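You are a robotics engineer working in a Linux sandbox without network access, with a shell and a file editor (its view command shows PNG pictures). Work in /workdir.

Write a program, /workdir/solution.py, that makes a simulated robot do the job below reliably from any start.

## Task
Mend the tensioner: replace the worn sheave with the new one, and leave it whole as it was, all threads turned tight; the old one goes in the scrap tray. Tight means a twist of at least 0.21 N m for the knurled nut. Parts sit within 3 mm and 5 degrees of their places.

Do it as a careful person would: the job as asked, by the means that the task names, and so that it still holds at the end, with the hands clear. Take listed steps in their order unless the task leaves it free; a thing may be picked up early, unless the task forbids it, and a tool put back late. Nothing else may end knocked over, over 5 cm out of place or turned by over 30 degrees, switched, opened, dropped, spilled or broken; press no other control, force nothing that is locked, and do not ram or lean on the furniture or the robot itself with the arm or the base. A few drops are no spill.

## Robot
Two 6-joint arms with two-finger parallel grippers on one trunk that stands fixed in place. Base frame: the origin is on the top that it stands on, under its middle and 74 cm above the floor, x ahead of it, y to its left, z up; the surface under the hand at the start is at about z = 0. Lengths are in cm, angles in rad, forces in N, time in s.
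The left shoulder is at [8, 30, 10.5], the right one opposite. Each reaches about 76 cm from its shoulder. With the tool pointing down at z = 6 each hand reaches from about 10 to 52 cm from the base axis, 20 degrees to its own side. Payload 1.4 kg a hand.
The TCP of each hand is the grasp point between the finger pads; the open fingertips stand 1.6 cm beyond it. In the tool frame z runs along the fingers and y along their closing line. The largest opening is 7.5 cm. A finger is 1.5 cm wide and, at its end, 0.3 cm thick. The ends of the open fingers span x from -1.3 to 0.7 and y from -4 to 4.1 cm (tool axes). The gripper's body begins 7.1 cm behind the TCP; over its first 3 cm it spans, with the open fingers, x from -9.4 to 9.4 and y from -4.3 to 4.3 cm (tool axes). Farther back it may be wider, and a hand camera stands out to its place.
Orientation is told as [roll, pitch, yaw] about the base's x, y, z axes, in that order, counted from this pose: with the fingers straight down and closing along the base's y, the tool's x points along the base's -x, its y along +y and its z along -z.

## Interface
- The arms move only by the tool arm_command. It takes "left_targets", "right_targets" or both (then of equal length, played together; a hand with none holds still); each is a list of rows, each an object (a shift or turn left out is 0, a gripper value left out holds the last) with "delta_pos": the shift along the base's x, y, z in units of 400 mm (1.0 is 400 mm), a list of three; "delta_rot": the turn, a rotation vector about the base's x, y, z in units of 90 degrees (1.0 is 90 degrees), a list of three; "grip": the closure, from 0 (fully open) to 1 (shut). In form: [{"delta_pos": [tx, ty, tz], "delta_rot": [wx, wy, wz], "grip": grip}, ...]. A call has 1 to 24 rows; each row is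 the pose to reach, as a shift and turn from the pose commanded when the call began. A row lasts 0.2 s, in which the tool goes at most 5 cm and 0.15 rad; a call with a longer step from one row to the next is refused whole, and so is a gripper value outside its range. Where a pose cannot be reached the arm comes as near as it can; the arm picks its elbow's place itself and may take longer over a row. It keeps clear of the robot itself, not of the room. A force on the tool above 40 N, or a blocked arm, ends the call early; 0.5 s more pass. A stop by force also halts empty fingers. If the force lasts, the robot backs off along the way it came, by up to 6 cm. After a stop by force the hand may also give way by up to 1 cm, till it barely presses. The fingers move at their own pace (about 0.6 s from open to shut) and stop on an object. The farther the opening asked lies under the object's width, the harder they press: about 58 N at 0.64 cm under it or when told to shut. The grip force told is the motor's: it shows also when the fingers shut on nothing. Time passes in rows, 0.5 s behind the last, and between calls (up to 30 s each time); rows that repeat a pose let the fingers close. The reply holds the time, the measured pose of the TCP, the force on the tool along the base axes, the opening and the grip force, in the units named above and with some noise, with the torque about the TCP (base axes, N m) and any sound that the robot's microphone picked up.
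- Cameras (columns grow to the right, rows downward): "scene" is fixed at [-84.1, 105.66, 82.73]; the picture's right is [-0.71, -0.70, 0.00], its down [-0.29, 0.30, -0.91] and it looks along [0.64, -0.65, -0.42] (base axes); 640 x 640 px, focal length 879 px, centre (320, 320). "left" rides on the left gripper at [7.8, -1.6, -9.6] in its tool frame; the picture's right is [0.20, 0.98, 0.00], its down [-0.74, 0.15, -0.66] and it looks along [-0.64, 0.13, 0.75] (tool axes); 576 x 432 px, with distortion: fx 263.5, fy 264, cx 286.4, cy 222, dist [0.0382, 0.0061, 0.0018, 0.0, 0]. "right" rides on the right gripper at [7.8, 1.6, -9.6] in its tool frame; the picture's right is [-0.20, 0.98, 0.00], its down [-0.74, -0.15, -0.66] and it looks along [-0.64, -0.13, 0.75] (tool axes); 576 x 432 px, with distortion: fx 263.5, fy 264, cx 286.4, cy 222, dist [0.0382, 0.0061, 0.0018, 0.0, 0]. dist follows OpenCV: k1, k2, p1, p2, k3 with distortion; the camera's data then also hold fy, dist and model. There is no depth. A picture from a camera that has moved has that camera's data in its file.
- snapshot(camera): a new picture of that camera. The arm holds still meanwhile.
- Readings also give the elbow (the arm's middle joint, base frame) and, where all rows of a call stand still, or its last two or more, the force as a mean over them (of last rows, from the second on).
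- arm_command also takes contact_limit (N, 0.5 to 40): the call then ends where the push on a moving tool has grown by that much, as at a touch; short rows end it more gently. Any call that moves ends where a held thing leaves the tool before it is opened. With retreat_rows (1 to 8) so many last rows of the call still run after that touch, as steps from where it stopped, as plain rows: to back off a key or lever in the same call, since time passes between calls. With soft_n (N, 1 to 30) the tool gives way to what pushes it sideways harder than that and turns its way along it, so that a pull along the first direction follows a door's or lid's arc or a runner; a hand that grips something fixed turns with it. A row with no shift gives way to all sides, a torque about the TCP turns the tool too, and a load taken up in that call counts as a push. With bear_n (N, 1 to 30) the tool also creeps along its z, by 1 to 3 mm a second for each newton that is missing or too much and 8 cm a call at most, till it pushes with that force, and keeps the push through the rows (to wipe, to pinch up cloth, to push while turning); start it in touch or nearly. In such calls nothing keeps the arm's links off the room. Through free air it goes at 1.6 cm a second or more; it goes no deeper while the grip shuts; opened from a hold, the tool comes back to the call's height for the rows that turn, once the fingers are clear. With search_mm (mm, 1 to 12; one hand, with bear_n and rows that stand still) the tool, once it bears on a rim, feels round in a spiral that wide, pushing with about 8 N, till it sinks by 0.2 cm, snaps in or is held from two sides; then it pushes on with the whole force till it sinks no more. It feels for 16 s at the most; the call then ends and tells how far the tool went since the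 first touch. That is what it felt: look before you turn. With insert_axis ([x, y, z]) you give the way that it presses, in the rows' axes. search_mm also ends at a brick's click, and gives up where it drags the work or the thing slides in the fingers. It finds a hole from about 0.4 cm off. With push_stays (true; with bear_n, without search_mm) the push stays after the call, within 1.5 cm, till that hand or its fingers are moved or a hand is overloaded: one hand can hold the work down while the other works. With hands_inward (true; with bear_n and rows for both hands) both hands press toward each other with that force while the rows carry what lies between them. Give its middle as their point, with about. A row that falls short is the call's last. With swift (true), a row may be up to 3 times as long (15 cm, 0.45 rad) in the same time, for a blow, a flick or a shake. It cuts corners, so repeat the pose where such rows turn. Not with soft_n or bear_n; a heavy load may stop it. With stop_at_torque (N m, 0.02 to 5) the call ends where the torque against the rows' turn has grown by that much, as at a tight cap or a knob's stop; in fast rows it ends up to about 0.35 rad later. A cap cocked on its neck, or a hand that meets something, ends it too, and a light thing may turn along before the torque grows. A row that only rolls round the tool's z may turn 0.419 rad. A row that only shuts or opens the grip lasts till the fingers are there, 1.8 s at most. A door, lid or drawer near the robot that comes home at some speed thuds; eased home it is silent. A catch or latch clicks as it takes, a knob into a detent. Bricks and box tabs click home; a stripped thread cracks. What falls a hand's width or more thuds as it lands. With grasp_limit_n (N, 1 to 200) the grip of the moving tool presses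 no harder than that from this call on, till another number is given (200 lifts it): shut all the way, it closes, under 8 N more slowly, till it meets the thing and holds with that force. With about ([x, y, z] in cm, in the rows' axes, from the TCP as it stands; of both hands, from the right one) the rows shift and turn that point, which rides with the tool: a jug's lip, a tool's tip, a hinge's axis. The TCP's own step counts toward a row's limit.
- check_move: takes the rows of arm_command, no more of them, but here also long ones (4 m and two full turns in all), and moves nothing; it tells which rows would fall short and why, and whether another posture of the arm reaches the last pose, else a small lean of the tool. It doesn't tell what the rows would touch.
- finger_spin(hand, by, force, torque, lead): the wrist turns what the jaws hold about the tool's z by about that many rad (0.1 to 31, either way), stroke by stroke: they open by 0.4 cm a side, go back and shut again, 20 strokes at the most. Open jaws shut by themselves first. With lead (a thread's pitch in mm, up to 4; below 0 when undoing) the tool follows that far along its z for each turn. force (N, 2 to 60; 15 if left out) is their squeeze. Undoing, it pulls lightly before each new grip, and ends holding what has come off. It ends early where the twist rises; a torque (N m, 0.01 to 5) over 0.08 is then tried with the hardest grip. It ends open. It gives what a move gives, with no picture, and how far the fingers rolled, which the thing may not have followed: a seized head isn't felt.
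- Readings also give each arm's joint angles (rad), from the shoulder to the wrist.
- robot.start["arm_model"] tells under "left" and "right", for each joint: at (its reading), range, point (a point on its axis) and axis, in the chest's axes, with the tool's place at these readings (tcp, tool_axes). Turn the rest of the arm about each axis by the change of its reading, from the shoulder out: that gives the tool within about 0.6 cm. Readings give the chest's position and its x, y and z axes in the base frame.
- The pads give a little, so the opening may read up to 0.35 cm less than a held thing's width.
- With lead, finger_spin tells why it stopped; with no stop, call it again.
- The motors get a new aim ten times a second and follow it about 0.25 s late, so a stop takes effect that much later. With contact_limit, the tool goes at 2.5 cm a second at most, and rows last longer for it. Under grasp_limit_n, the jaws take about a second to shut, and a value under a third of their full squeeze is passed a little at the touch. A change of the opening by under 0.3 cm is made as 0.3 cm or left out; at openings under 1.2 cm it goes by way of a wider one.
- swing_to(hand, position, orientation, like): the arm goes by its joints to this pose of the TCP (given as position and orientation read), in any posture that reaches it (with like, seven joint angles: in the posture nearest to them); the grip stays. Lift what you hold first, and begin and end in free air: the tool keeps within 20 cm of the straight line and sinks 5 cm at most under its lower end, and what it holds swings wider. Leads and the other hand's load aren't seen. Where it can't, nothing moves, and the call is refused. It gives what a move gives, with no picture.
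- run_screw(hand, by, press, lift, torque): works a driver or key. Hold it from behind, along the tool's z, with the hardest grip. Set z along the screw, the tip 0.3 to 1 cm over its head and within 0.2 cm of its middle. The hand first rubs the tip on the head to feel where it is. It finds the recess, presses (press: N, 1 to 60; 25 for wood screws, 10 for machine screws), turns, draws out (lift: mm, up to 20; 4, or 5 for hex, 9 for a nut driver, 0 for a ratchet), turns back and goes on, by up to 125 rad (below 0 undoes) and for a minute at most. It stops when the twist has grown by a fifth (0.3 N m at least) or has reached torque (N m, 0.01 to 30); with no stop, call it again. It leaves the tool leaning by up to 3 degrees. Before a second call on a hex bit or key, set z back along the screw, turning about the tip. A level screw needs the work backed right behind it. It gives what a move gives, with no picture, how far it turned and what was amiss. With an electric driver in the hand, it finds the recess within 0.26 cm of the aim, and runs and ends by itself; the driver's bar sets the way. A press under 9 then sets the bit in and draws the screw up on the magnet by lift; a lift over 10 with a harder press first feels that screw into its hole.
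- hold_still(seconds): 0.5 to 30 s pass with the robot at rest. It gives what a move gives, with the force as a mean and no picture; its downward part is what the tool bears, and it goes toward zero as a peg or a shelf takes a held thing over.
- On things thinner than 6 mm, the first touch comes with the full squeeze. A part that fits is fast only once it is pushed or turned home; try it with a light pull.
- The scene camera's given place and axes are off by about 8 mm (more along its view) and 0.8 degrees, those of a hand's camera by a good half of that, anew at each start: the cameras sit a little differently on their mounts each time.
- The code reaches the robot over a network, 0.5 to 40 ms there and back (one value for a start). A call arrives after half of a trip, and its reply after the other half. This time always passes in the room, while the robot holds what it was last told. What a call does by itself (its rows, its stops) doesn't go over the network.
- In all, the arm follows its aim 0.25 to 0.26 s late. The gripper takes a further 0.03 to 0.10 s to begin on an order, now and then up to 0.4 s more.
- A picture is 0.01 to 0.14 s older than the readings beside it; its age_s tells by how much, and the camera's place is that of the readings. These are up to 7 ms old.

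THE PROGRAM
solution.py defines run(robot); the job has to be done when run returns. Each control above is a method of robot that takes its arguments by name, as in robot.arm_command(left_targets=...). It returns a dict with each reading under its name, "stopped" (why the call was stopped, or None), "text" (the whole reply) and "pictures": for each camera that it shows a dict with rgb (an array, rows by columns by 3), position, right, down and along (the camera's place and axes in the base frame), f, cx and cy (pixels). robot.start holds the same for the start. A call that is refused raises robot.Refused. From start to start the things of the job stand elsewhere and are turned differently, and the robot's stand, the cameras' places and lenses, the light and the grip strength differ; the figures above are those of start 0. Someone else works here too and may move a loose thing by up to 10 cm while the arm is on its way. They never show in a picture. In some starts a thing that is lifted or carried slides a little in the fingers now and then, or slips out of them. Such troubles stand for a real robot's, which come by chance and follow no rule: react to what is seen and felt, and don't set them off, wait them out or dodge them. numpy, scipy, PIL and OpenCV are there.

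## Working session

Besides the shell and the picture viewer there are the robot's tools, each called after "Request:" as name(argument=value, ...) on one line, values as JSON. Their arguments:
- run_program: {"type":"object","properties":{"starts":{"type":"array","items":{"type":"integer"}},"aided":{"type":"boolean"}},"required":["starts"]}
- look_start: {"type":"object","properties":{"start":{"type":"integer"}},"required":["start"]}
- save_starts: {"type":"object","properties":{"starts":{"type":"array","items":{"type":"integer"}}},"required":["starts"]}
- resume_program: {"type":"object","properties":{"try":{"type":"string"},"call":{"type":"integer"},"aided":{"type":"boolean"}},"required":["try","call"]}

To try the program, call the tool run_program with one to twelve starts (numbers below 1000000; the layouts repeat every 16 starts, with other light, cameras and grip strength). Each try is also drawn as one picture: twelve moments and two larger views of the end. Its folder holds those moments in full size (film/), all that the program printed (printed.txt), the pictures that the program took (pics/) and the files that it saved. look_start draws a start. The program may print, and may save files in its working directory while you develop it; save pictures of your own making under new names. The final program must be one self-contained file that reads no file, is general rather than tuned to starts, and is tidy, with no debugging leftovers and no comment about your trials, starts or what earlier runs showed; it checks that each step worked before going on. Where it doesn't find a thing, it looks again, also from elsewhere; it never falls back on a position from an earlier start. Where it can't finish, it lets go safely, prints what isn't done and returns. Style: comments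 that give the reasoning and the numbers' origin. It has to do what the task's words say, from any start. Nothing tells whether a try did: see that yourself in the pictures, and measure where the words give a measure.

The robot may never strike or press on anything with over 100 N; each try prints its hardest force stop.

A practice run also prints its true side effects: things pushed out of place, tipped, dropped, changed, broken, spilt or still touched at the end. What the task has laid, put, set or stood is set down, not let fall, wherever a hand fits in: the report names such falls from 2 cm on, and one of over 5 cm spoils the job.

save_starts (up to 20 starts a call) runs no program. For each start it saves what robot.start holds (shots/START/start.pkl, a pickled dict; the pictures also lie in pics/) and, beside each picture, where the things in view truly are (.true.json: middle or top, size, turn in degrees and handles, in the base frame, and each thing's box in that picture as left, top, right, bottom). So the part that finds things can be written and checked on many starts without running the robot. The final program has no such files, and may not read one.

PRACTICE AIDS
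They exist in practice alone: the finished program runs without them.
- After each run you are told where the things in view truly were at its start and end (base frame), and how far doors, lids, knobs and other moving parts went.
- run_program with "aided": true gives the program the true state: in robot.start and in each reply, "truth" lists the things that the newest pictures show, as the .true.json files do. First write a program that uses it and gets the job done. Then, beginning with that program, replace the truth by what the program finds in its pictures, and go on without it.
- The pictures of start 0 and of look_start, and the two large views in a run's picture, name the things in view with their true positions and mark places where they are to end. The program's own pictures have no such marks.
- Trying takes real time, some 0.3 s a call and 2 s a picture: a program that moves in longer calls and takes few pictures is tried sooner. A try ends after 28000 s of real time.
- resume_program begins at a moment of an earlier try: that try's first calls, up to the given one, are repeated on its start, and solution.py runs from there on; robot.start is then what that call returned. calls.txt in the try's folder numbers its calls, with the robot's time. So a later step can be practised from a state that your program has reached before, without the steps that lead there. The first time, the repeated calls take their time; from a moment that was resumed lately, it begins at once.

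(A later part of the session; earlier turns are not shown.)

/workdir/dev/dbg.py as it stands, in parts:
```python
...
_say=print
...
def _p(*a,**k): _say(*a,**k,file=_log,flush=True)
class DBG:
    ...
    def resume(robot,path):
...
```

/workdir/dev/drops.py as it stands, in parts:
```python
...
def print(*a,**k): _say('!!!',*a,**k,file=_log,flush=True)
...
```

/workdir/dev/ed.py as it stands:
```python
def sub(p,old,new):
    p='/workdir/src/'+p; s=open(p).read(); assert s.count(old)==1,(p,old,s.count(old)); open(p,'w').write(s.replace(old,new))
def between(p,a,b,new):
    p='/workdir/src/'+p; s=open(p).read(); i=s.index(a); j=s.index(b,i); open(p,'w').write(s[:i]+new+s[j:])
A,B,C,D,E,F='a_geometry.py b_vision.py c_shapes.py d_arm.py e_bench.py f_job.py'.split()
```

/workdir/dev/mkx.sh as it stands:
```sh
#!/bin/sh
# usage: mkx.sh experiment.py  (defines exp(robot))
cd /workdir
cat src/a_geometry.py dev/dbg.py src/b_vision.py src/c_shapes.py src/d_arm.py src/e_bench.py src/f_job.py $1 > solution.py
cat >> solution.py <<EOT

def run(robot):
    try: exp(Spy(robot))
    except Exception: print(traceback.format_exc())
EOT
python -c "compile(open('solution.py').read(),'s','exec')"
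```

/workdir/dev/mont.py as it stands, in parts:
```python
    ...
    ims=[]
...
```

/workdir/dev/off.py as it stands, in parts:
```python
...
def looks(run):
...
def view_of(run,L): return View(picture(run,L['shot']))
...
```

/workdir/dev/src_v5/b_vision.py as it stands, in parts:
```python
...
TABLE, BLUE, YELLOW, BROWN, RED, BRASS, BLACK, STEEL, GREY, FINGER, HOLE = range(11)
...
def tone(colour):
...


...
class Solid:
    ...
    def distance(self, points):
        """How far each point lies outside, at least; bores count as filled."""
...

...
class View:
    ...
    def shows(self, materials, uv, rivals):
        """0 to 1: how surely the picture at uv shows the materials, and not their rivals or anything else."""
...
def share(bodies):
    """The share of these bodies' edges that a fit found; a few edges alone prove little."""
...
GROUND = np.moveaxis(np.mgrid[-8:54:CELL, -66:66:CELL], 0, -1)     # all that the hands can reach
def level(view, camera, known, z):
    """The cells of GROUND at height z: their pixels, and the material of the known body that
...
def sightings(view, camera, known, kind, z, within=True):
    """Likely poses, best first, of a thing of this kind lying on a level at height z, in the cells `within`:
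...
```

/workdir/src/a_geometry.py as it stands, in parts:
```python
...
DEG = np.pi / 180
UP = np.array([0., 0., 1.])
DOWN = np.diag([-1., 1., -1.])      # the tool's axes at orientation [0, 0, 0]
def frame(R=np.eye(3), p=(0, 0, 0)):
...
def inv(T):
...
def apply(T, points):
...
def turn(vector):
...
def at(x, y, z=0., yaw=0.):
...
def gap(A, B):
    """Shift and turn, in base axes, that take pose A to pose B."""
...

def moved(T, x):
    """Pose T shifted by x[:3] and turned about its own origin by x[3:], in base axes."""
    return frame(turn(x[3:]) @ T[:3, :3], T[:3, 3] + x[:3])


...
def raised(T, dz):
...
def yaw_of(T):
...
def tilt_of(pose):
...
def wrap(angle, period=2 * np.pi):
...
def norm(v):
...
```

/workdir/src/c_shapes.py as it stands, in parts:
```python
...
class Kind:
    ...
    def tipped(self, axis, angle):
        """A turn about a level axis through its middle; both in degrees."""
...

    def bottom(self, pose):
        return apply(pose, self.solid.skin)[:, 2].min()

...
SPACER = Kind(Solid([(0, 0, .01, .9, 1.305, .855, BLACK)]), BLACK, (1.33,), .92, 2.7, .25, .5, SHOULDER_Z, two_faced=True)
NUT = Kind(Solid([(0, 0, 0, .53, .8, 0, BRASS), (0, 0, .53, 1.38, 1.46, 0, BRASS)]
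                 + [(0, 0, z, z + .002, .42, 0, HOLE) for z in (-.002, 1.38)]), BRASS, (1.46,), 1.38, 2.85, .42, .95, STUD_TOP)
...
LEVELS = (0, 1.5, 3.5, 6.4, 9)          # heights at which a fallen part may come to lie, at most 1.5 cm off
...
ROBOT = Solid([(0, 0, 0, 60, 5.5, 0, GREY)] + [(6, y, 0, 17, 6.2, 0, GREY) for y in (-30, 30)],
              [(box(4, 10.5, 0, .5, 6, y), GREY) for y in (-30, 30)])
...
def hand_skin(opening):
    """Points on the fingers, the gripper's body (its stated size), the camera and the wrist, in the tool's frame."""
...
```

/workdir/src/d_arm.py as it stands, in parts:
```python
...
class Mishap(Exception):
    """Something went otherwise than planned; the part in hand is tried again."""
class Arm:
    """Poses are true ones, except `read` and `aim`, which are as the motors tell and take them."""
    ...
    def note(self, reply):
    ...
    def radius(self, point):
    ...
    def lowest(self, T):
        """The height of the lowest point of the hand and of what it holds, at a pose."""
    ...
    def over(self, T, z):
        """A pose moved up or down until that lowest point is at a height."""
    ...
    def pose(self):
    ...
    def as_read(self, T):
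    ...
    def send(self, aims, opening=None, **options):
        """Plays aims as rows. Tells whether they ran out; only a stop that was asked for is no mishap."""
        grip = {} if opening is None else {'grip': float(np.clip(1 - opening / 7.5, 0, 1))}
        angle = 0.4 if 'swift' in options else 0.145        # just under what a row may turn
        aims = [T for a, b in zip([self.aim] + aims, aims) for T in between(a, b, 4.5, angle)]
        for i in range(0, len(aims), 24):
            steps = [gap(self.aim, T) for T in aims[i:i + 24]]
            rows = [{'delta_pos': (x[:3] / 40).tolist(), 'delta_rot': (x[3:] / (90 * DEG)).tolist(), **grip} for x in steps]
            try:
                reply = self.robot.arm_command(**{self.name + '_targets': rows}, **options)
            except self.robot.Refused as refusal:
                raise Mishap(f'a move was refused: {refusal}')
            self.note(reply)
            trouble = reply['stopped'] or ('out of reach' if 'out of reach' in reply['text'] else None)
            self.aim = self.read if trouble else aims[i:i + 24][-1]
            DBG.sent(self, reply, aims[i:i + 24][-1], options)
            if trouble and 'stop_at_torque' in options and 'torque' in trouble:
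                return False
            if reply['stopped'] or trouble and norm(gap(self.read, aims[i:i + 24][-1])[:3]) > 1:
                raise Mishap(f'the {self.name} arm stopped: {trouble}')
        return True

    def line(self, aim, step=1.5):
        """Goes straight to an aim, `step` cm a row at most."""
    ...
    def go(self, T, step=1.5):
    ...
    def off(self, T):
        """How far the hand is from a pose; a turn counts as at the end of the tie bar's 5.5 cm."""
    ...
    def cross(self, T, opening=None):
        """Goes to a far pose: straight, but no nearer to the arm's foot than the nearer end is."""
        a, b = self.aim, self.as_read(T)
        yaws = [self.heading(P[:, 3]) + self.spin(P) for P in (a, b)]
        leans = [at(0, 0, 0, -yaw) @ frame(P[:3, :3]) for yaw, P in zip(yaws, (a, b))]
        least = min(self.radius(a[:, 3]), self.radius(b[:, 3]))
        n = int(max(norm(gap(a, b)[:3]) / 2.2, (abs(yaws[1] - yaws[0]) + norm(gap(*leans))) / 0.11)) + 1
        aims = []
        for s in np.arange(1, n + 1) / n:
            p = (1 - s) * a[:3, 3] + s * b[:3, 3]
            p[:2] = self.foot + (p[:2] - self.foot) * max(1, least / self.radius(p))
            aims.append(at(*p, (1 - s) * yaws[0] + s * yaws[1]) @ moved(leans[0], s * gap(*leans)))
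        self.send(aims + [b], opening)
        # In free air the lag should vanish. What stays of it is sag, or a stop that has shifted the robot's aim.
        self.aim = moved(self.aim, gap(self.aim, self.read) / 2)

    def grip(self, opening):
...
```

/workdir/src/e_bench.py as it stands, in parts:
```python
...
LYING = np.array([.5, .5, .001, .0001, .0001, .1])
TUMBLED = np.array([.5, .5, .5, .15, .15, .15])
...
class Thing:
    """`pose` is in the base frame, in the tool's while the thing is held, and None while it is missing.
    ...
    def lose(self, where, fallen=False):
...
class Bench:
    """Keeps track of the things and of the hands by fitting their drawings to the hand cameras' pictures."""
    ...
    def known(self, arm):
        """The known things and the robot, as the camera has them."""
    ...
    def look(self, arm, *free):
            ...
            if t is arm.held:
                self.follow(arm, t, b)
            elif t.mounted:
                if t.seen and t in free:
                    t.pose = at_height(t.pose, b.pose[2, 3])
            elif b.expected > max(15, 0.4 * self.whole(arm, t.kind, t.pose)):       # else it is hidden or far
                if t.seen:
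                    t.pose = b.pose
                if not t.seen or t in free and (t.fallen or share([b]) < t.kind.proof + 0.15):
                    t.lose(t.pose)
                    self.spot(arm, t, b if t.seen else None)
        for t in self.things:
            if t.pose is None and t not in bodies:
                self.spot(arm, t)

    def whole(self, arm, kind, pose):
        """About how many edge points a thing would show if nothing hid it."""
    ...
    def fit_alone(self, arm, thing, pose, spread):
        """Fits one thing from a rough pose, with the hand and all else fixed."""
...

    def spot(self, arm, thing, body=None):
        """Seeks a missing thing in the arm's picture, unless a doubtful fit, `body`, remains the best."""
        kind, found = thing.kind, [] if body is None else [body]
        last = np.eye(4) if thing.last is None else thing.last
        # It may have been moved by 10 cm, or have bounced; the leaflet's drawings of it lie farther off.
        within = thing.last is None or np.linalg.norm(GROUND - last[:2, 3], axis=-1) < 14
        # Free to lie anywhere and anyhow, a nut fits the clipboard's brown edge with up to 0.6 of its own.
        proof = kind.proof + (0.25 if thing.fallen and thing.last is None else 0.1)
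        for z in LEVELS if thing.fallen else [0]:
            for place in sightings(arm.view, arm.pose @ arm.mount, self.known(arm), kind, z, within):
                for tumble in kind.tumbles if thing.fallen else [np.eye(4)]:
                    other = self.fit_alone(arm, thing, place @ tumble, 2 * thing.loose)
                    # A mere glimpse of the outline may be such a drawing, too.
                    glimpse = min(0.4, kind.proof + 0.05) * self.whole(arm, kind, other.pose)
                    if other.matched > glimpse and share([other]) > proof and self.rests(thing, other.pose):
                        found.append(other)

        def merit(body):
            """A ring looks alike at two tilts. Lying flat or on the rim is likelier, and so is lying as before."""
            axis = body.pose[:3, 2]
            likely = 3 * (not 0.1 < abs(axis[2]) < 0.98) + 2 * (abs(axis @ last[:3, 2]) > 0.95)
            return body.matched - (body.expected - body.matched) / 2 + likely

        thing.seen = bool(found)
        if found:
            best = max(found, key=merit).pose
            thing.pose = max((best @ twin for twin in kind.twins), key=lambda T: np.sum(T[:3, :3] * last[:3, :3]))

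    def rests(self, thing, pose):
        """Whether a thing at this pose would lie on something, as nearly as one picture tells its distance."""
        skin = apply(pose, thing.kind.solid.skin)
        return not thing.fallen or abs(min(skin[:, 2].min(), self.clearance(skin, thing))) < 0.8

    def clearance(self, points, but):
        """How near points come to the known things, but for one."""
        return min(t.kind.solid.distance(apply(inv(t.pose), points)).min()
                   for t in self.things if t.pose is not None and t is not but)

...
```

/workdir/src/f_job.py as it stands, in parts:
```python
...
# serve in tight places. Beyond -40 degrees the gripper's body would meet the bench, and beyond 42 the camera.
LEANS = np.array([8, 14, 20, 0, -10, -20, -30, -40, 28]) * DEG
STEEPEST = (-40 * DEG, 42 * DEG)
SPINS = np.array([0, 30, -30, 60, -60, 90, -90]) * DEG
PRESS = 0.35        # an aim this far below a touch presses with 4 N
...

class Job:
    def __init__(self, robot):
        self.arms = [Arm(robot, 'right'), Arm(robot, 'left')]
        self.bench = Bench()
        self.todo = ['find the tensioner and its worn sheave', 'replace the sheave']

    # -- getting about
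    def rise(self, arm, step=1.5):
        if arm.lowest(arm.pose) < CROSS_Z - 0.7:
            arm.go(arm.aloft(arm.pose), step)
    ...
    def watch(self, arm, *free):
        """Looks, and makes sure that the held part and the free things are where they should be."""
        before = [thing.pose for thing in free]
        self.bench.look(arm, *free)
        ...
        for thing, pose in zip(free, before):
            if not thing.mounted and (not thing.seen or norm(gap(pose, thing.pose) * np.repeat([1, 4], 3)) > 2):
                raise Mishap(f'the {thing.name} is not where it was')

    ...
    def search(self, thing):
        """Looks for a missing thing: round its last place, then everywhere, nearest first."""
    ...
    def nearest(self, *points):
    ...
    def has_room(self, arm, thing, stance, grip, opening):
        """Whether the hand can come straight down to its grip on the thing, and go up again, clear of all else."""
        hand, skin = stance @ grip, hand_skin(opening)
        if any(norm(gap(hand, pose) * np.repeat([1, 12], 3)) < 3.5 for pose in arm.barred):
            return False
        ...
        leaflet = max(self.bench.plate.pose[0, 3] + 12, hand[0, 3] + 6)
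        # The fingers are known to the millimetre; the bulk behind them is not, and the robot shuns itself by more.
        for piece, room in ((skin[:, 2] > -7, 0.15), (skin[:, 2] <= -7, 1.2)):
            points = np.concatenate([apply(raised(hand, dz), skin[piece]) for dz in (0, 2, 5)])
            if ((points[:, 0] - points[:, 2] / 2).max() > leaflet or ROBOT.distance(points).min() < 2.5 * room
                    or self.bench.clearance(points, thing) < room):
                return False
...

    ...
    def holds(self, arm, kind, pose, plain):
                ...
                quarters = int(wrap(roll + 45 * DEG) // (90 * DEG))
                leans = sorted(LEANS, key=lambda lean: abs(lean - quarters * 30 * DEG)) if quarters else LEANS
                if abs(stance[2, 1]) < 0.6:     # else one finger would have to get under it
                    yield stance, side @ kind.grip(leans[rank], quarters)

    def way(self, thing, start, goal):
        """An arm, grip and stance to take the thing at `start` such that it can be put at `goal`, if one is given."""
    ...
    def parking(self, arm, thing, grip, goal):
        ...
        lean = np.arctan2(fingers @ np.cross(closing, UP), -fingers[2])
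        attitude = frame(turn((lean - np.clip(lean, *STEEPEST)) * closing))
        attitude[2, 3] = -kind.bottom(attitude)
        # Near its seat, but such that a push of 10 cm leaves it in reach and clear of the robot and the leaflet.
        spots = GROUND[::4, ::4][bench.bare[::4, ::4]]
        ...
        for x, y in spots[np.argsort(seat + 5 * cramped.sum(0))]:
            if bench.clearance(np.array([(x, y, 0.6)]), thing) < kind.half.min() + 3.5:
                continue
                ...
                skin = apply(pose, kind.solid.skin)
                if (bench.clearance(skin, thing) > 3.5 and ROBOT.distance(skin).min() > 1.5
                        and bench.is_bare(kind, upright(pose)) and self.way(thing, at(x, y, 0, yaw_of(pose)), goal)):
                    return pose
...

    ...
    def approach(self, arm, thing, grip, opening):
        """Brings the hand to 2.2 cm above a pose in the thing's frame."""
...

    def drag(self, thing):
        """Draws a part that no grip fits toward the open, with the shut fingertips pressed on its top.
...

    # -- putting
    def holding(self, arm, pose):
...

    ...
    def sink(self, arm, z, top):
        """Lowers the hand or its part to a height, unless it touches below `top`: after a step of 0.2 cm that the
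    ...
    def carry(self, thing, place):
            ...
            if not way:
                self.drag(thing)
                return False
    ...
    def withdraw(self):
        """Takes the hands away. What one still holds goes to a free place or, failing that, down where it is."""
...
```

View /workdir/pics/m.png

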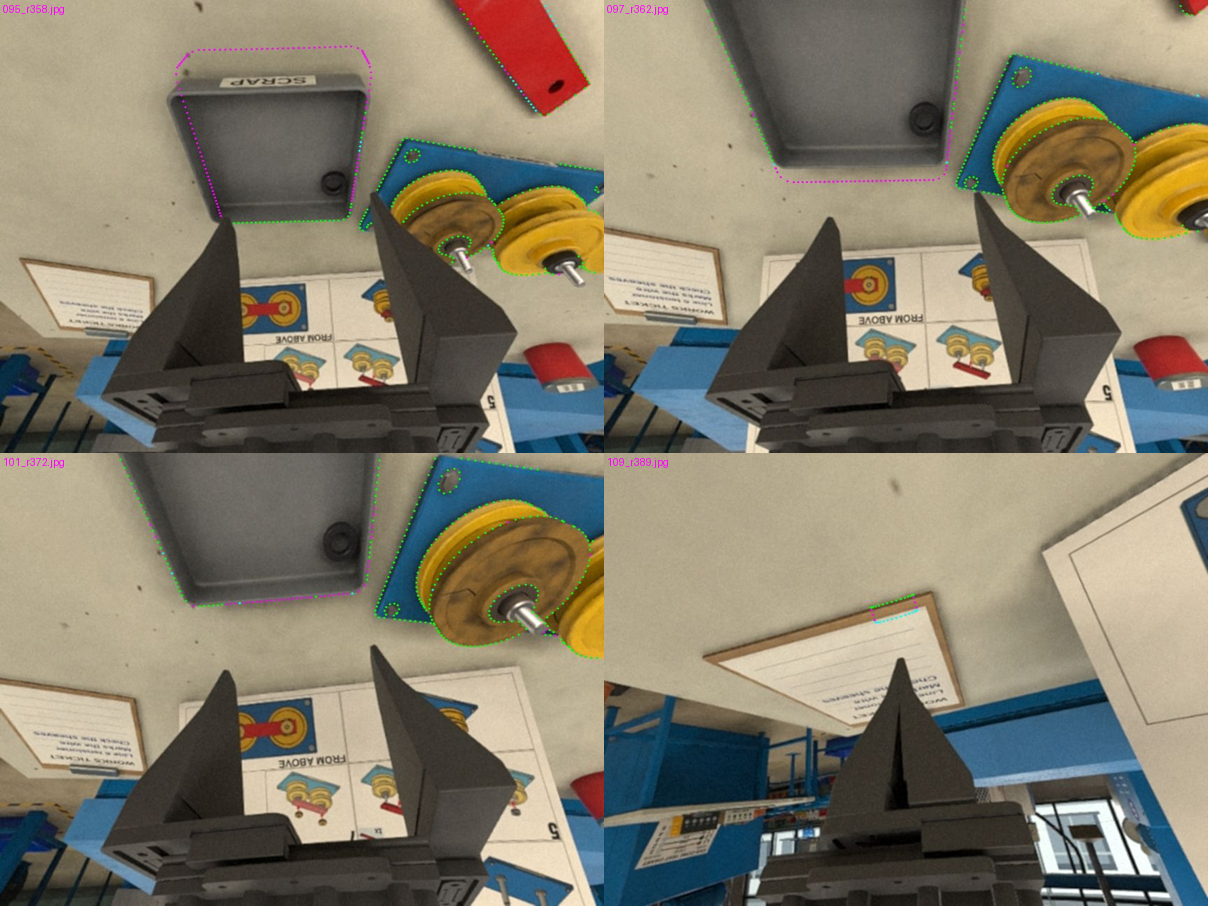

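```bash
cd /workdir; cat >> dev/off.py <<'E'
class FakeArm:
    def __init__(s,run,L):
        s.view=view_of(run,L); s.pose=L['pose']; s.mount=L['mount']; s.opening=L['opening']; s.held=None; s.name=L['arm']
    def hand_bodies(s): return Arm.hand_bodies(s)
def scene(run,L):
    b=Bench(); b.things=[]
    for t in L['things']:
        T=Thing(t['name'],globals()[t['kind']]); T.pose=t['before']; T.mounted=t['mounted']; T.fallen=t['fallen']; b.things.append(T)
        if t['name']=='plate': b.plate=T
    for t in L['missing']:
        T=Thing(t['name'],globals()[t['kind']]); T.last=t['last']; T.fallen=t['fallen']; b.things.append(T)
    return b,FakeArm(run,L)
def named(b,n): return next(t for t in b.things if t.name==n)
E
cat > /tmp/t4.py <<'E'
exec(open('/workdir/dev/off.py').read())
run='/workdir/runs/036_start40010'; Ls=looks(run)
for n in (95,97,101):
    L=Ls[n]; b,arm=scene(run,L); t=named(b,'right upper spacer'); tr=named(b,'scrap tray')
    print(n,'tray',tr.pose[:3,3],yaw_of(tr.pose)/DEG,[ (x['matched'],x['expected']) for x in L['things'] if x['name']=='scrap tray'])
    cam=arm.pose@arm.mount
    uv,exp=level(arm.view,cam,b.known(arm),0.9)
    ev=np.minimum(arm.view.shows(BLACK, uv, exp), arm.view.shows(BLACK, uv, TABLE))
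    i,j=int((30.3+8)/.5),int((-16.7+66)/.5)
    if n==97:
        print((ev[i-6:i+8,j-7:j+7]*9.9).astype(int)); u,v=uv[i,j].astype(int); print(tone(arm.view.rgb[v,u-24:u+24:4]))
    for pl in sightings(arm.view,cam,b.known(arm),SPACER,0,np.linalg.norm(GROUND-t.last[:2,3],axis=-1)<14 if t.last is not None else True):
        o=b.fit_alone(arm,t,pl,2*TUMBLED); print('  ',pl[:3,3],o.pose[:3,3],o.matched,o.expected)
    o=b.fit_alone(arm,t,at(30.5,-16.7,0.4),2*TUMBLED); print(' true',o.pose[:3,3],o.matched,o.expected,b.whole(arm,SPACER,o.pose))
E
python /tmp/t4.py; grep -o "look [0-9]* .* scrap tray [^|]*" runs/036_start40010/log.txt | sed -E 's/ \[[0-9]+\].*scrap tray//' | head -12
```

```text
95 tray [ 27.28 -23.31   0.  ] 12.573934905619543 [(np.int64(34), np.int64(143))]
   [ 30.5 -17.    0. ] [ 30.23 -17.11  -0.27] 9 13
   [ 36.5 -29.5   0. ] [ 36.56 -29.07  -0.04] 2 12
   [ 26. -32.   0.] [ 25.85 -31.74  -0.18] 5 17
 true [ 30.88 -16.63   0.85] 5 20 18.249677546310075
97 tray [ 29.45 -23.39  -0.  ] -77.71719369605844 [(np.int64(38), np.int64(98))]
[[0 0 0 0 0 0 0 0 0 0 0 0 0 0]
 [0 0 0 0 0 0 0 0 0 0 0 0 0 0]
 [0 0 0 0 0 0 0 0 0 0 0 0 0 0]
 [0 0 0 0 0 0 0 0 0 0 0 0 0 0]
 [0 0 0 0 0 0 4 2 0 0 0 0 0 0]
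 [0 0 0 0 0 1 2 2 3 3 0 0 0 0]
 [0 0 0 0 1 2 2 1 4 6 0 0 0 0]
 [0 0 0 0 1 2 1 0 5 6 0 0 0 0]
 [0 0 0 0 0 2 2 5 0 6 3 0 0 0]
 [0 0 0 0 0 2 2 2 3 2 2 0 0 0]
 [0 0 0 0 0 0 0 0 0 0 1 0 0 0]
 [0 0 0 0 0 0 0 0 0 0 0 0 0 0]
 [0 0 0 0 0 0 0 0 0 0 0 0 0 0]
 [0 0 0 0 0 0 0 0 0 0 0 0 0 0]]
[[-0.01 -0.03 -0.63]
 [-0.01 -0.04 -0.83]
 [-0.   -0.04 -1.28]
 [-0.01 -0.04 -1.37]
 [ 0.   -0.04 -1.25]
 [-0.   -0.02 -1.31]
 [-0.01 -0.03 -1.22]
 [-0.   -0.02 -1.46]
 [-0.02 -0.02 -1.44]
 [ 0.   -0.04 -1.57]
 [-0.01 -0.04 -1.  ]
 [-0.01 -0.04 -0.38]]
   [ 30.5 -17.    0. ] [ 30.28 -16.62  -0.02] 2 15
 true [ 31.44 -16.21   1.2 ] 7 26 21.077692448870746
101 tray [ 28.1  -23.92  -0.  ] -76.96359516589537 [(np.int64(43), np.int64(85))]
   [33.5  0.   0. ] [33.5  0.   0. ] 0 0
   [ 30.5 -16.5   0. ] [ 30.47 -16.39   0.01] 2 14
   [ 52. -17.   0.] [ 51.84 -17.1    0.01] 8 16
   [ 52.  -20.5   0. ] [ 52.14 -20.13   0.24] 6 16
 true [ 30.5  -16.33   0.4 ] 4 21 21.306684748668093
look 5 21/22 [ 29.06 -22.94  -0.  ] yaw 13.0
look 6 10/19 [ 28.96 -22.99  -0.  ] yaw 12.3
look 9 36/77 [ 27.48 -24.36  -0.  ] yaw 12.8
look 10 11/40 [ 27.62 -24.48  -0.  ] yaw 13.0
look 11 23/76 [ 27.24 -23.47  -0.  ] yaw 12.5
look 12 43/132 [ 27.18 -23.3   -0.  ] yaw 12.7
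look 13 46/108 [ 27.16 -23.06  -0.  ] yaw 12.8
look 14 0/19 [ 27.16 -23.06  -0.  ] yaw 12.8
look 15 24/39 [ 27.22 -23.23  -0.  ] yaw 12.6 
look 16 22/38 [ 27.15 -22.99  -0.  ] yaw 13.0 
look 17 16/41 [ 27.2  -23.02  -0.  ] yaw 13.5 
look 18 53/78 [ 27.33 -23.27  -0.  ] yaw 12.4
```

```bash
cd /workdir; python - <<'E'
import json,glob
for s in range(16):
    o={}
    for f in glob.glob(f'shots/{s}/pics/*.true.json'):
        d=json.load(open(f)); d=d if isinstance(d,list) else d.get('things',d)
        for t in d:
            if t['name'] in('scrap tray','tie bar','repair clipboard') or t['name']=='sheave' and t['centre'][2]<2: o[t['name']]=(t['centre'][:2],t.get('size'),t['yaw'])
    print(s,o['tie bar'][0],o['sheave'][0],o['scrap tray'],o['repair clipboard'][:2] if s==0 else '')
E
cat > /tmp/t5.py <<'E'
exec(open('/workdir/dev/off.py').read())
DBG.spot=lambda *a:0
for st,yaw in ((40010,-77),(40000,-73),(40005,-76),(40012,-114),(40009,-84)):
    run=f'/workdir/runs/036_start{st}'; Ls=looks(run); out=[]
    for L in Ls[:100]:
        x=[x for x in L['things'] if x['name']=='scrap tray']
        if not x or x[0]['expected']<50 or len(out)>9: continue
        b,arm=scene(run,L); t=named(b,'scrap tray'); p=x[0]['pose']; r=[]
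        for y in (yaw,yaw+90):
            o=max((b.fit_alone(arm,t,at(p[0,3]+dx,p[1,3]+dy,0,y*DEG),2*LYING) for dx,dy in((0,0),(1,0),(-1,0))),key=lambda o:o.matched); r.append(f'{o.matched}/{o.expected}')
        out.append(f"{round(wrap(yaw_of(p)-yaw*DEG,np.pi)/DEG)}:"+' '.join(r))
    print(st,' | '.join(out))
E
python /tmp/t5.py
```

```text
0 [25.5, 5.0] [23.2, 32.9] ([21.2, -21.8], [15.0, 13.5, 3.2], -73.0) ([58.0, -43.0], [16.0, 23.0, 1.2])
1 [30.5, -5.0] [31.9, 20.1] ([23.9, -25.7], [15.0, 13.5, 3.2], -91.0) 
2 [30.5, -5.0] [9.3, 12.9] ([22.5, -33.6], [15.0, 13.5, 3.2], -107.0) 
3 [25.5, -10.0] [14.2, 18.3] ([37.9, -32.0], [15.0, 13.5, 3.2], -93.0) 
4 [25.5, -5.0] [9.0, 14.1] ([25.1, -28.5], [15.0, 13.5, 3.2], -88.0) 
5 [30.5, 5.0] [25.7, 25.6] ([23.2, -23.8], [15.0, 13.5, 3.2], -76.0) 
6 [30.5, -10.0] [17.6, 12.3] ([23.8, -36.6], [15.0, 13.5, 3.2], -70.0) 
7 [30.5, 10.0] [28.9, 33.1] ([27.6, -11.7], [15.0, 13.5, 3.2], -102.0) 
8 [30.5, -10.0] [13.3, 10.5] ([22.8, -36.3], [15.0, 13.5, 3.2], -81.0) 
9 [30.5, 0.0] [27.8, 22.6] ([20.1, -23.0], [15.0, 13.5, 3.2], -84.0) 
10 [30.5, 0.0] [34.1, 23.8] ([28.1, -22.9], [15.0, 13.5, 3.2], -77.0) 
11 [30.5, 5.0] [33.4, 31.2] ([24.9, -21.8], [15.0, 13.5, 3.2], -67.0) 
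12 [30.5, -10.0] [30.3, 13.3] ([27.9, -33.2], [15.0, 13.5, 3.2], -114.0) 
13 [30.5, 10.0] [25.9, 34.1] ([36.6, -11.0], [15.0, 13.5, 3.2], -76.0) 
14 [30.5, 10.0] [21.3, 35.4] ([30.4, -18.9], [15.0, 13.5, 3.2], -84.0) 
15 [30.5, 10.0] [34.7, 33.9] ([17.4, -11.1], [15.0, 13.5, 3.2], -79.0) 
40010 90:42/86 36/77 | 90:35/76 36/77 | 90:71/127 48/132 | 90:52/110 46/108 | 89:60/79 53/78 | 90:35/72 35/80 | 90:70/126 44/127 | 90:48/57 31/67 | 89:51/56 29/53 | -90:27/69 26/67
40000 90:24/51 22/52 | -90:55/89 53/88 | -90:93/156 50/104 | 90:64/76 62/71 | -90:54/55 52/54 | -90:76/76 76/76 | -90:94/94 92/92 | -90:74/74 73/73 | 90:43/51 32/50 | 90:41/52 31/50
40005 4:40/67 36/68 | 4:108/148 58/147 | 4:75/111 55/113 | 4:50/56 41/58 | 2:42/56 45/56 | 4:50/52 40/55 | 4:52/63 50/65 | 4:26/59 25/59 | 5:29/63 31/64 | 5:57/71 39/73
40012 -88:20/52 20/55 | -88:98/132 46/133 | -88:81/131 56/137 | 2:46/75 34/69 | 2:77/98 58/101 | 0:68/96 36/123 | 2:54/75 52/77 | 0:59/75 58/76 | 2:64/81 65/79 | 0:61/85 64/84
40009 -2:48/55 32/55 | -2:39/66 40/66 | -2:56/86 48/89 | -2:101/121 55/105 | -2:41/67 40/69 | -1:37/58 37/58 | -1:39/65 41/67 | -2:33/79 32/83 | -1:42/64 45/65 | -2:58/67 45/66
```

```bash
cd /workdir; cat > /tmp/t6.py <<'E'
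exec(open('/workdir/dev/off.py').read())
DBG.spot=lambda *a:0
for st,name,rng in (('036_start40009','right nut',range(177,182)),('036_start40011','right nut',[33,34,35,36,43,44,45,46]),('036_start40000','left nut',[160,161]),('035_start40001','right nut',[39,40,41,42]),('036_start40012','left nut',range(60,70)),('035_start40004','left nut',range(60,80))):
    run=f'/workdir/runs/{st}'; Ls=looks(run)
    for n in rng:
        L=Ls[n]; b,arm=scene(run,L); t=named(b,name)
        x=[x for x in L['things'] if x['name']==name]
        if not x or not t.fallen: continue
        p=x[0]['pose']; r=[]
        for tum in NUT.tumbles[:2]:
            o=b.fit_alone(arm,t,at(p[0,3],p[1,3],0)@tum,2*TUMBLED); r.append(f'{o.matched}/{o.expected} z{NUT.bottom(o.pose):.2f} t{tilt_of(o.pose)/DEG:.0f}')
        print(st,n,'h',arm.pose[2,3].round(),' | '.join(r))
E
python /tmp/t6.py; r=runs/036_start40011/fit; python dev/mont.py $r/044* $r/045* -c 2 -s 2 --crop 330 80 560 280 -o pics/m.png
```

```text
036_start40009 177 h 15.0 32/38 z-0.40 t8 | 37/37 z-0.13 t179
036_start40009 178 h 8.0 49/49 z-0.72 t3 | 45/45 z-0.21 t179
036_start40009 179 h 8.0 41/52 z-0.42 t5 | 48/50 z-0.02 t179
036_start40009 180 h 8.0 44/46 z-0.68 t1 | 43/45 z-0.18 t179
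036_start40009 181 h 8.0 38/52 z-0.47 t4 | 46/50 z-0.01 t179
036_start40011 33 h 15.0 20/30 z-0.52 t4 | 30/30 z-0.27 t178
036_start40011 34 h 8.0 38/45 z-0.57 t7 | 43/43 z-0.12 t180
036_start40011 35 h 4.0 45/55 z-0.56 t3 | 51/53 z-0.07 t180
036_start40011 36 h 2.0 48/60 z-0.59 t3 | 48/58 z-0.10 t177
036_start40011 43 h 15.0 26/36 z-0.23 t7 | 33/35 z0.03 t179
036_start40011 44 h 8.0 43/43 z-0.59 t4 | 42/42 z-0.10 t178
036_start40011 45 h 8.0 36/45 z-0.43 t5 | 42/44 z0.03 t179
036_start40011 46 h 8.0 43/43 z-0.54 t3 | 42/42 z-0.12 t179
036_start40000 160 h 15.0 38/39 z-0.40 t10 | 37/37 z-0.11 t180
036_start40000 161 h 8.0 44/45 z-0.88 t6 | 39/40 z-0.31 t179
035_start40001 39 h 15.0 21/21 z-0.74 t11 | 20/20 z0.39 t178
035_start40001 40 h 7.0 40/50 z-0.36 t2 | 48/49 z0.02 t179
035_start40001 41 h 8.0 37/46 z-0.57 t2 | 43/44 z-0.24 t179
035_start40001 42 h 4.0 43/57 z-0.39 t5 | 53/55 z0.05 t179
```

View /workdir/pics/m.png

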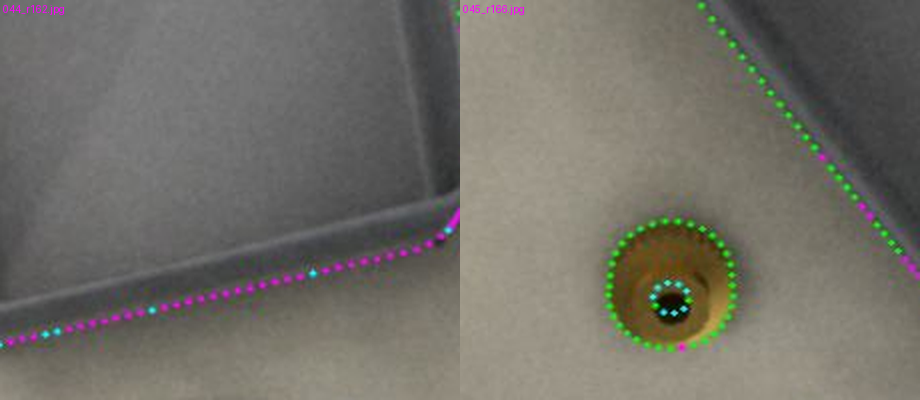

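```bash
cd /workdir; cat > /tmp/e3.py <<'E'
exec(open('/workdir/dev/ed.py').read())
between(E,'    def spot(self, arm, thing','    def clearance(self','''    def spot(self, arm, thing, body=None):
        """Seeks a missing thing in the arm's picture, unless a doubtful fit, `body`, remains the best."""
        kind, found = thing.kind, [] if body is None else [body]
        # The leaflet's drawings and the clipboard's brown edge can pass for a part. So the search keeps before them,
        # or near where the thing was: it may have been moved by 10 cm, or have bounced.
        if thing.last is None:
            last, within = np.eye(4), GROUND[..., 0] < self.plate.pose[0, 3] + 16
        else:
            last, within = thing.last, np.linalg.norm(GROUND - thing.last[:2, 3], axis=-1) < 14
        for z in LEVELS if thing.fallen else [0]:
            for place in sightings(arm.view, arm.pose @ arm.mount, self.known(arm), kind, z, within):
                for tumble in kind.tumbles if thing.fallen else [np.eye(4)]:
                    other = self.fit_alone(arm, thing, place @ tumble, 2 * thing.loose)
                    # A mere glimpse of the outline proves nothing, and one picture tells the height within 0.8 cm.
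                    glimpse = min(0.4, kind.proof + 0.05) * self.whole(arm, kind, other.pose)
                    if other.matched > glimpse and share([other]) > kind.proof + 0.1 and self.hover(thing, other.pose) < 0.8:
                        found.append(other)

        def merit(b):
            """Seen from one side, two lies may fit alike. Then the likelier is taken: one that is flat
            or on the rim, the same as before, and neither in the air nor in the bench."""
            steady = not 0.1 < abs(b.pose[2, 2]) < 0.98
            as_before = norm(gap(last, kind.twin(b.pose, last))[3:]) < 20 * DEG
            fitting = (b.matched - (b.expected - b.matched) / 2) / self.whole(arm, kind, b.pose)
            return fitting + 0.06 * steady + 0.1 * as_before - 0.2 * self.hover(thing, b.pose)

        thing.seen = bool(found)
        if found:
            thing.pose = kind.twin(max(found, key=merit).pose, last)

    def hover(self, thing, pose):
        """How far a fallen thing at this pose would be from lying on something."""
        skin = apply(pose, thing.kind.solid.skin)
        return abs(min(skin[:, 2].min(), self.clearance(skin, thing))) if thing.fallen else 0

''')
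sub(C,'''    def bottom(self, pose):''','''    def twin(self, pose, like):
        """Of the poses that look the same, the one that is turned most like another."""
        return max((pose @ twin for twin in self.twins), key=lambda T: np.sum(T[:3, :3] * like[:3, :3]))

    def bottom(self, pose):''')
sub(E,"if not t.seen or t in free and (t.fallen or share([b]) < t.kind.proof + 0.15):","if share([b]) < t.kind.proof + 0.2 or t.fallen and t in free:       # another pose may fit better")
between(D,"        a, b = self.aim, self.as_read(T)\n        yaws","        self.send(aims + [b], opening)",'''        a, b = self.aim, self.as_read(T)
        # Lean and spin are blended as seen from the foot, for so the poses between two that it reaches are reached too.
        headings, spins = np.array([(self.heading(P[:, 3]), self.spin(P)) for P in (a, b)]).T
        leans = [at(0, 0, 0, -heading) @ frame(P[:3, :3] @ DOWN) @ at(0, 0, 0, -spin)
                 for P, heading, spin in zip((a, b), headings, spins)]
        least = min(self.radius(a[:, 3]), self.radius(b[:, 3]))
        n = int(max(norm(gap(a, b)[:3]) / 2.2, (np.ptp(headings + spins) + norm(gap(*leans))) / 0.11)) + 1
        aims = []
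        for s in np.arange(1, n + 1) / n:
            p = (1 - s) * a[:3, 3] + s * b[:3, 3]
            p[:2] = self.foot + (p[:2] - self.foot) * max(1, least / self.radius(p))
            spin = at(0, 0, 0, (1 - s) * spins[0] + s * spins[1])
            aims.append(at(*p, self.heading(p)) @ moved(leans[0], s * gap(*leans)) @ spin @ frame(DOWN))
''')
sub(D,"if reply['stopped'] or trouble and norm(gap(self.read, aims[i:i + 24][-1])[:3]) > 1:","if reply['stopped'] or trouble and apart(self.read, aims[i:i + 24][-1]) > 1:")
sub(A,'''def moved(T, x):''','''def apart(A, B, lever=10):
    """How far two poses differ, with a turn counted as at the end of a lever."""
    return norm(gap(A, B) * np.repeat([1, lever], 3))


def moved(T, x):''')
sub(F,"norm(gap(pose, thing.pose) * np.repeat([1, 4], 3)) > 2","apart(pose, thing.pose, 4) > 2")
sub(F,"if any(norm(gap(hand, pose) * np.repeat([1, 12], 3)) < 3.5 for pose in arm.barred):","if any(apart(hand, pose) < 3 for pose in arm.barred):")
sub(F,"        # The fingers are known to the millimetre; the bulk behind them is not, and the robot shuns itself by more.\n","        # The fingers are known to the millimetre; the bulk behind them is not.\n")
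sub(F,"(skin[:, 2] <= -7, 1.2)","(skin[:, 2] <= -7, 1)")
sub(F,"ROBOT.distance(points).min() < 2.5 * room","ROBOT.distance(points).min() < 0.5")
sub(F,"LEANS = np.array([8, 14, 20, 0, -10, -20, -30, -40, 28]) * DEG\nSTEEPEST = (-40 * DEG, 42 * DEG)\nSPINS = np.array([0, 30, -30, 60, -60, 90, -90]) * DEG","LEANS = np.array([8, 14, 20, 0, -10, -20, 30, -30, -40, 42]) * DEG\nSPINS = np.array([0, 30, -30, 60, -60, 90, -90, 15, -15, 45, -45, 75, -75, 105, -105]) * DEG")
sub(F,"""                leans = sorted(LEANS, key=lambda lean: abs(lean - quarters * 30 * DEG)) if quarters else LEANS
""","""                leans = sorted(LEANS, key=lambda lean: abs(excess(wrap(lean - quarters * 90 * DEG))))
""")
sub(F,"""        attitude = frame(turn((lean - np.clip(lean, *STEEPEST)) * closing))
        attitude[2, 3] = -kind.bottom(attitude)
""","""        attitude = frame(turn(excess(lean) * closing))
        attitude[2, 3] = -kind.bottom(attitude)
        room = 8 if excess(lean) else 3.5       # a part that is left to tip over has to be taken leaning again
""")
sub(F,"thing) < kind.half.min() + 3.5:","thing) < kind.half.min() + room:")
sub(F,"""                if (bench.clearance(skin, thing) > 3.5 and ROBOT.distance(skin).min() > 1.5
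""","""                if (bench.clearance(skin, thing) > room and ROBOT.distance(skin).min() > 1.5
                        and ROBOT.distance(apply(pose @ grip, hand_skin(0))).min() > 3
""")
sub(F,"class Job:\n",'''def excess(lean):
    """By how much a lean goes beyond what the hand can do over the bench."""
    return lean - np.clip(lean, LEANS.min(), LEANS.max())


class Job:
''')
E
python /tmp/e3.py; cat > /tmp/t7.py <<'E'
exec(open('/workdir/dev/off.py').read())
import glob
rng=np.random.default_rng(0)
for run in ('036_start40010','036_start40012'):
  ck=sorted(glob.glob(f'/workdir/runs/{run}/ck_*'),key=lambda f:int(f.split('_')[-1][:-4]))[0]
  job,steps=DBG.resume(None,ck[14:]); b=job.bench; t=b.nuts[0]; t.mounted=False; t.fallen=True
  for a in job.arms: a.barred=[]
  print(run,b.plate.pose[:2,3],b.tray.pose[:2,3])
  rows={}
  for name,tum in (('flat',np.eye(4)),('rim',None)):
    t0=time.time()
    for x in np.arange(4,42,2.5):
      row=''
      for y in np.arange(24,-42,-2.5):
        T=tum if tum is not None else at(0,0,0,rng.uniform(0,6.3))@NUT.tipped(0,90)
        for fl in (0,.4,1.2,None):
            if fl is None: break
            P=at(x,y,fl-NUT.bottom(T))@T; sk=apply(P,NUT.solid.skin)
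            if b.clearance(sk+.02*UP,t)>-.01 and ROBOT.distance(sk).min()>-.5: break
        if fl is None or fl and b.clearance(apply(P,NUT.height/2*UP)[None]*(1,1,0)+(fl-.1)*UP,t)>0: row+=' '; continue
        t.pose=P; w=job.way(t,P,None)
        row+='X' if not w else '.' if w[0].name=='right' else ','
      rows.setdefault(x,[]).append(row)
    print(name,round(time.time()-t0))
  for x in sorted(rows,reverse=True): print(f'{x:5.1f}',' | '.join(rows[x]))
E
timeout 550 python /tmp/t7.py
```

```text
036_start40010 [30.61 -0.62] [ 27.16 -23.06]
flat 12
rim 40
 41.5 ,,,,,,,,,,................. | ,,,,,,X,,,XXXX.............
 39.0   ,,,,,XXXXXXX............. |   ,,,,XXXXXXXXX............
 36.5    ,,  X        ....  ..... |    ,X XX       XXXXX .X....
 34.0    ,,     X   .       ..... |   ,,X     X   XX      X....
 31.5    ,,            X... ..... |  , ,,          X XX.X X....
 29.0  ,,,,     X      ....  .... | ,,,,,     X      X... X....
 26.5 ,,,,,     .      ....  .... | ,,,,,     X      X...  ....
 24.0 ,,,,,          .  ...X .... | ,,,,,,         .X ...X ....
 21.5 ,,,,,,,,,,......  X    .... | ,,,,,,,,,,,....., X    .XX.
 19.0 ,,,,,,,,,,.......    X..... | ,,,,,,,,,,......X    XX...X
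 16.5 ,,,,,,,,,,...........XX.... | ,,,,,,,,,,......X,.XXXXXX..
 14.0 ,,,,,,,,,,.........,XXXXX.. | .,,,,,,,,,X.......,XXXXXXX.
 11.5 XX,,,,,,,,........XX    XX. | XX,,,,,,,,......,.XXX   XXX
  9.0  X,,,,,,,,........XX     X. |  XX,,,,,XX,.......XX     XX
  6.5  XX,,,,,,XX......,X      XX |  XX,X,,X,X XX..X.XX      XX
  4.0  XX,,,,,    ......X      XX |  XXX,XXX    XX....XX     XX
036_start40012 [ 30.91 -10.81] [ 29.63 -34.12]
flat 15
rim 42
 41.5 ,,,,,,,,,,................. | ,,,,,,,,XXX.X.XXX..X.X.....
 39.0 ,,,,,,,,,,,XXXXXXXX..  .... | ,,,,,,,,,XXXXXXXXXXX.. X...
 36.5 ,,,,,,,,,  XXXXXXX  .     . | ,,,,,,,,X  XXXXX   XX     .
 34.0 ,,,,,,,,, ,   X   . . ...   | ,,,,,, ,,     X   .XX X.   
 31.5 ,,,,  ,,,             ....  | ,,,X  X,,          X  .... 
 29.0 ,,,,  ,,,     X      .....  | ,,,,  ,X,,           X...X 
 26.5 ,,, ,, ,,     ..      ....  | ,,, ,, ,, ,   X.      X..X 
 24.0 ,,,,,,,,,          ..   .   | ,,,,,X,,,,    .    XX   X  
 21.5 ,,,,,,,,,,............X   . | ,,,,,,,,,,........X.XXX   X
 19.0 ,,,,,,,,,,..............X.. | ,,,,,,,,,,.......X.X.XXXXXX
 16.5 ,,,,,,,,,,...........XX.... | ,,,,,,,,,,........X.XXXX...
 14.0 ,,,,,,,,,,.........,XXXXX.. | X,,,,,,,,,......,X.XXXXXX..
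 11.5 XX,,,,,,,,........XX    XX. | XXX,,,,,,X......,,XXX   XXX
  9.0  X,,,,,,,,........XX     X. | XX.,,,,,X,XX...,,XXX    XXX
  6.5  XX,,,,,,XX......,X      XX |  X.,,,,XXXX..X.X.XX      XX
  4.0  XX,,,,,    ......X      XX |  XXXX,XX    XXXX.XX      XX
```

```bash
cd /workdir; cat > /tmp/e4.py <<'E'
exec(open('/workdir/dev/ed.py').read())
between(F,'    def drag(self','    # -- putting','''    def shoves(self, thing):
        """Ways to get a part that no grip fits into the open with the shut fingertips, the best first: an arm,
        the hand's pose in the part's frame, and the stroke. They push from behind or else drag it by its top."""
        kind, axis = thing.kind, thing.pose[:3, 2] * (1, 1, 0)
        skin, middle = apply(thing.pose, kind.solid.skin), apply(thing.pose, kind.height / 2 * UP)
        top = skin[np.linalg.norm(skin - middle, axis=1) < kind.half.min() + 0.8, 2].max()
        near_top = skin[skin[:, 2] > top - 0.8] - middle

        def room(way):
            return sum(min(self.bench.clearance(points, thing), ROBOT.distance(points).min())
                       for points in [skin + s * way + 0.3 * UP for s in (1, 2, 3, 4)])

        if norm(axis) > 0.85:       # on edge: it tips over, at best onto its underside
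            ways = [-axis / norm(axis), axis / norm(axis)]
        else:
            ways = sorted((turn(yaw * DEG * UP)[:, 0] for yaw in range(0, 360, 30)), key=room)[:-5:-1]
        for behind, way, arm, lean, spin in product((1, 0), ways, self.nearest(middle), LEANS, SPINS):
            # The tips are 1.2 wide and taper, so 1.5 behind the part they come down clear of it.
            back = behind * (1.5 - (near_top @ way)[abs(near_top @ np.cross(way, UP)) < 2].min())
            hand = arm.over(at(*middle - back * way, arm.heading(middle) + spin) @ kind.grip(lean), top - 0.6 * behind)
            if all(self.has_room(arm, thing, at(*s * way) @ thing.pose, inv(thing.pose) @ hand, 0) for s in (0, 2, 4)):
                yield arm, inv(thing.pose) @ arm.over(hand, top), 4 * way

    def shove(self, thing):
        plan = None if thing.mounted else next(self.shoves(thing), None)
        if plan is None:
            raise Mishap(f'no hand can get at the {thing.name}')
        arm, grip, stroke = plan
        DBG.note('drag', stroke, grip[:3, 3], (thing.pose @ grip)[:3, 2], arm.spin(thing.pose @ grip) / DEG)
        self.approach(arm, thing, grip, 0)
        top = arm.lowest(thing.pose @ grip)
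        arm.go(raised(thing.pose @ grip, 1), 0.5)
        self.sink(arm, top - 0.2, top + 0.3)
        arm.line(raised(arm.aim, -PRESS))
        arm.barred.append(arm.pose)     # if the part stays, the next shove is another
        thing.lose(at(*stroke) @ thing.pose, fallen=True)
        arm.line(at(*stroke) @ arm.aim, 0.4)

''')
sub(F,"self.drag(thing)","self.shove(thing)")
E
python /tmp/e4.py
python - <<'E'
s=open('/tmp/t7.py').read()
s=s.replace("row+='X' if not w else","row+=('s' if next(job.shoves(t),None) else 'X') if not w else").replace("for run in ('036_start40010','036_start40012')","for run in ('036_start40012',)")
open('/tmp/t7.py','w').write(s)
E
time timeout 570 python /tmp/t7.py
```

```text
036_start40012 [ 30.91 -10.81] [ 29.63 -34.12]
flat 59
rim 99
 41.5 ,,,,,,,,,,................. | ,,,,,,,,,,sssss.ssss.s.....
 39.0 ,,,,,,,,,,,ssssssss..  .... | ,,,,,,,,s,ssssssssss...s...
 36.5 ,,,,,,,,,  sssssss  .     . | ,,,,,,,,,  ss.ss   s. s  ss
 34.0 ,,,,,,,,, ,   X   . . ...   | ,,, ,, ,,     X     s s.   
 31.5 ,,,,  ,,,             ....  | ,,,,  s,,,            .... 
 29.0 ,,,,  ,,,     X      .....  | ,,,,  ,,,          s s.... 
 26.5 ,,, ,, ,,     ..      ....  | ,,, ss ,,,   .s.      s... 
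 24.0 ,,,,,,,,,          ..   .   | ,,,,s ,,,,    .  s ss   .  
 21.5 ,,,,,,,,,,............s   . | ,,,,,,,,,,,.........sss   .
 19.0 ,,,,,,,,,,..............s.. | ,,,,,,,,,,........ss.ssss..
 16.5 ,,,,,,,,,,...........XX.... | ,,,,,,,,,,......,..sXXXXX..
 14.0 ,,,,,,,,,,.........,XXXXX.. | .,,,,,,,,,,.......,sXXXXXX.
 11.5 Xs,,,,,,,,........ss    XX. | ss,,,,,,,,......,,ssX   XXX
  9.0  s,,,,,,,,........sX     X. |  ss,,,,,ss,......,sX     XX
  6.5  ss,,,,,,XX......,s      XX |  ss,s,,s,X ss..s.ss      XX
  4.0  Xs,,,,,    ......s      XX |  Xss,sss    Xs...ssX     XX
real	2m38.509s
user	2m38.092s
sys	0m0.061s
```

```bash
cd /workdir; cat > dev/redo.py <<'E'
import re,glob
def print(*a,**k): _say('!!!',*a,**k,file=_log,flush=True)
def exp(robot):
    start=int(os.getcwd().split('start')[-1].split('_')[0]); src,nth=CASES[start]
    lines=open(f'/workdir/runs/{src}_start{start}/log.txt').read().split('\n')
    i=[k for k,l in enumerate(lines) if l.startswith('DROP')][nth]
    call=int(re.search(r'\[(\d+)\]',lines[i+2]).group(1)); name,p=re.match(r'DROP (.*) \[(.*)\]',lines[i]).groups()
    ck=max(n for n in (int(f.split('_')[-1][:-4]) for f in glob.glob(f'/workdir/runs/{src}_start{start}/ck_*')) if n<call)
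    job,steps=DBG.resume(robot,f'{src}_start{start}/ck_{ck}.pkl'); DBG.base=call
    for a in job.arms:
        a.note(robot.start); a.aim=a.read; a.resting=False; a.barred=[]; a.residue=np.zeros(6)
    steps[0][0].lose(at(*map(float,p.split())),fallen=True); _p('DROP',name,p)
    try: job.steps(steps[:1]); _say('done')
    except Mishap as m: print('Given up',m); _say('given up',m)
    job.withdraw()
    _p('END real',round(time.time()-DBG.t0),'cpu',round(time.process_time()))
CASES={40000:('036',3),40001:('036',0),40006:('036',2),40009:('036',1),40011:('036',0),40012:('036',2),40010:('036',1)}
E
sh dev/mkx.sh dev/redo.py; for s in 40000 40001 40006 40009 40011 40012 40010; do echo $s $(grep -A2 DROP runs/036_start$s/log.txt | grep -o '^ *\[[0-9]*\].* w 0.0' | grep -o '\[[0-9]*\] ' | tr -d '\n'); done; grep -n "^12[3-6]\b\|^ *12[3-6]" runs/036_start40001/calls.txt | cut -c1-160
```

```text
40000 [239] [336] [442] [532]
40001 [128]
40006 [221] [307] [598]
40009 [272] [668]
40011 [120]
40012 [207] [256] [619]
40010 [116] [356]
123:123 195.9 s arm_command
124:124 195.9 s snapshot
125:125 197.1 s arm_command
126:126 197.8 s arm_command
```

Request:
resume_program(try="036_start40011", call=120, aided=true)

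```text
start 40011: the program ran to its end; ended at 363 s after 68 calls; force stops 0; side effects: none; picture: runs/037_start40011/film.png
truly, at the start (base frame, cm): sheave middle [30.5, 10.5, 3.0], turned -90.0 degrees; sheave middle [30.5, -0.5, 3.0], turned -90.0 degrees; sheave middle [30.5, 10.5, 6.3], turned -90.0 degrees; shaft spacer middle [30.5, 10.5, 8.0], turned -90.0 degrees; sheave middle [33.4, 31.2, 1.2], turned 11.0 degrees; shaft spacer middle [30.5, -0.5, 8.0], turned -90.0 degrees; tie bar middle [30.5, 5.0, 9.0], turned -90.0 degrees; knurled nut middle [30.5, 10.5, 10.2], turned -90.0 degrees; knurled nut middle [30.5, -0.5, 10.2], turned -90.0 degrees; worn sheave middle [30.5, -0.5, 6.3], turned -90.0 degrees; scrap top [24.9, -21.8, 0.4], turned -67.0 degrees; scrap tray middle [24.9, -21.8, 1.6], turned -67.0 degrees; repair clipboard middle [63.0, -43.0, 0.6], turned -99.0 degrees; tensioner leaflet middle [52.5, -1.4, 13.3], turned -107.0 degrees; sheave grease tin middle [68.0, 50.0, 3.8], turned -131.0 degrees
truly, at the end (base frame, cm): sheave middle [30.5, 10.5, 3.0], turned -90.0 degrees; sheave middle [30.5, -0.5, 3.0], turned -90.0 degrees; sheave middle [30.5, 10.5, 6.3], turned -90.0 degrees; shaft spacer middle [30.5, 10.5, 8.0], turned -90.0 degrees; sheave middle [33.4, 31.2, 1.2], turned 11.0 degrees; shaft spacer middle [30.5, -0.5, 8.0], turned -90.0 degrees; tie bar middle [30.5, 5.0, 9.0], turned -90.0 degrees; knurled nut middle [30.5, 10.5, 10.2], turned -90.0 degrees; knurled nut middle [18.0, -9.6, 0.7], turned -52.0 degrees; worn sheave middle [30.5, -0.5, 6.3], turned -90.0 degrees; scrap top [24.9, -21.8, 0.4], turned -67.0 degrees; scrap tray middle [24.9, -21.8, 1.6], turned -67.0 degrees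; repair clipboard middle [63.0, -43.0, 0.6], turned -99.0 degrees; sheave grease tin middle [68.0, 50.0, 3.8], turned -131.0 degrees
done
```

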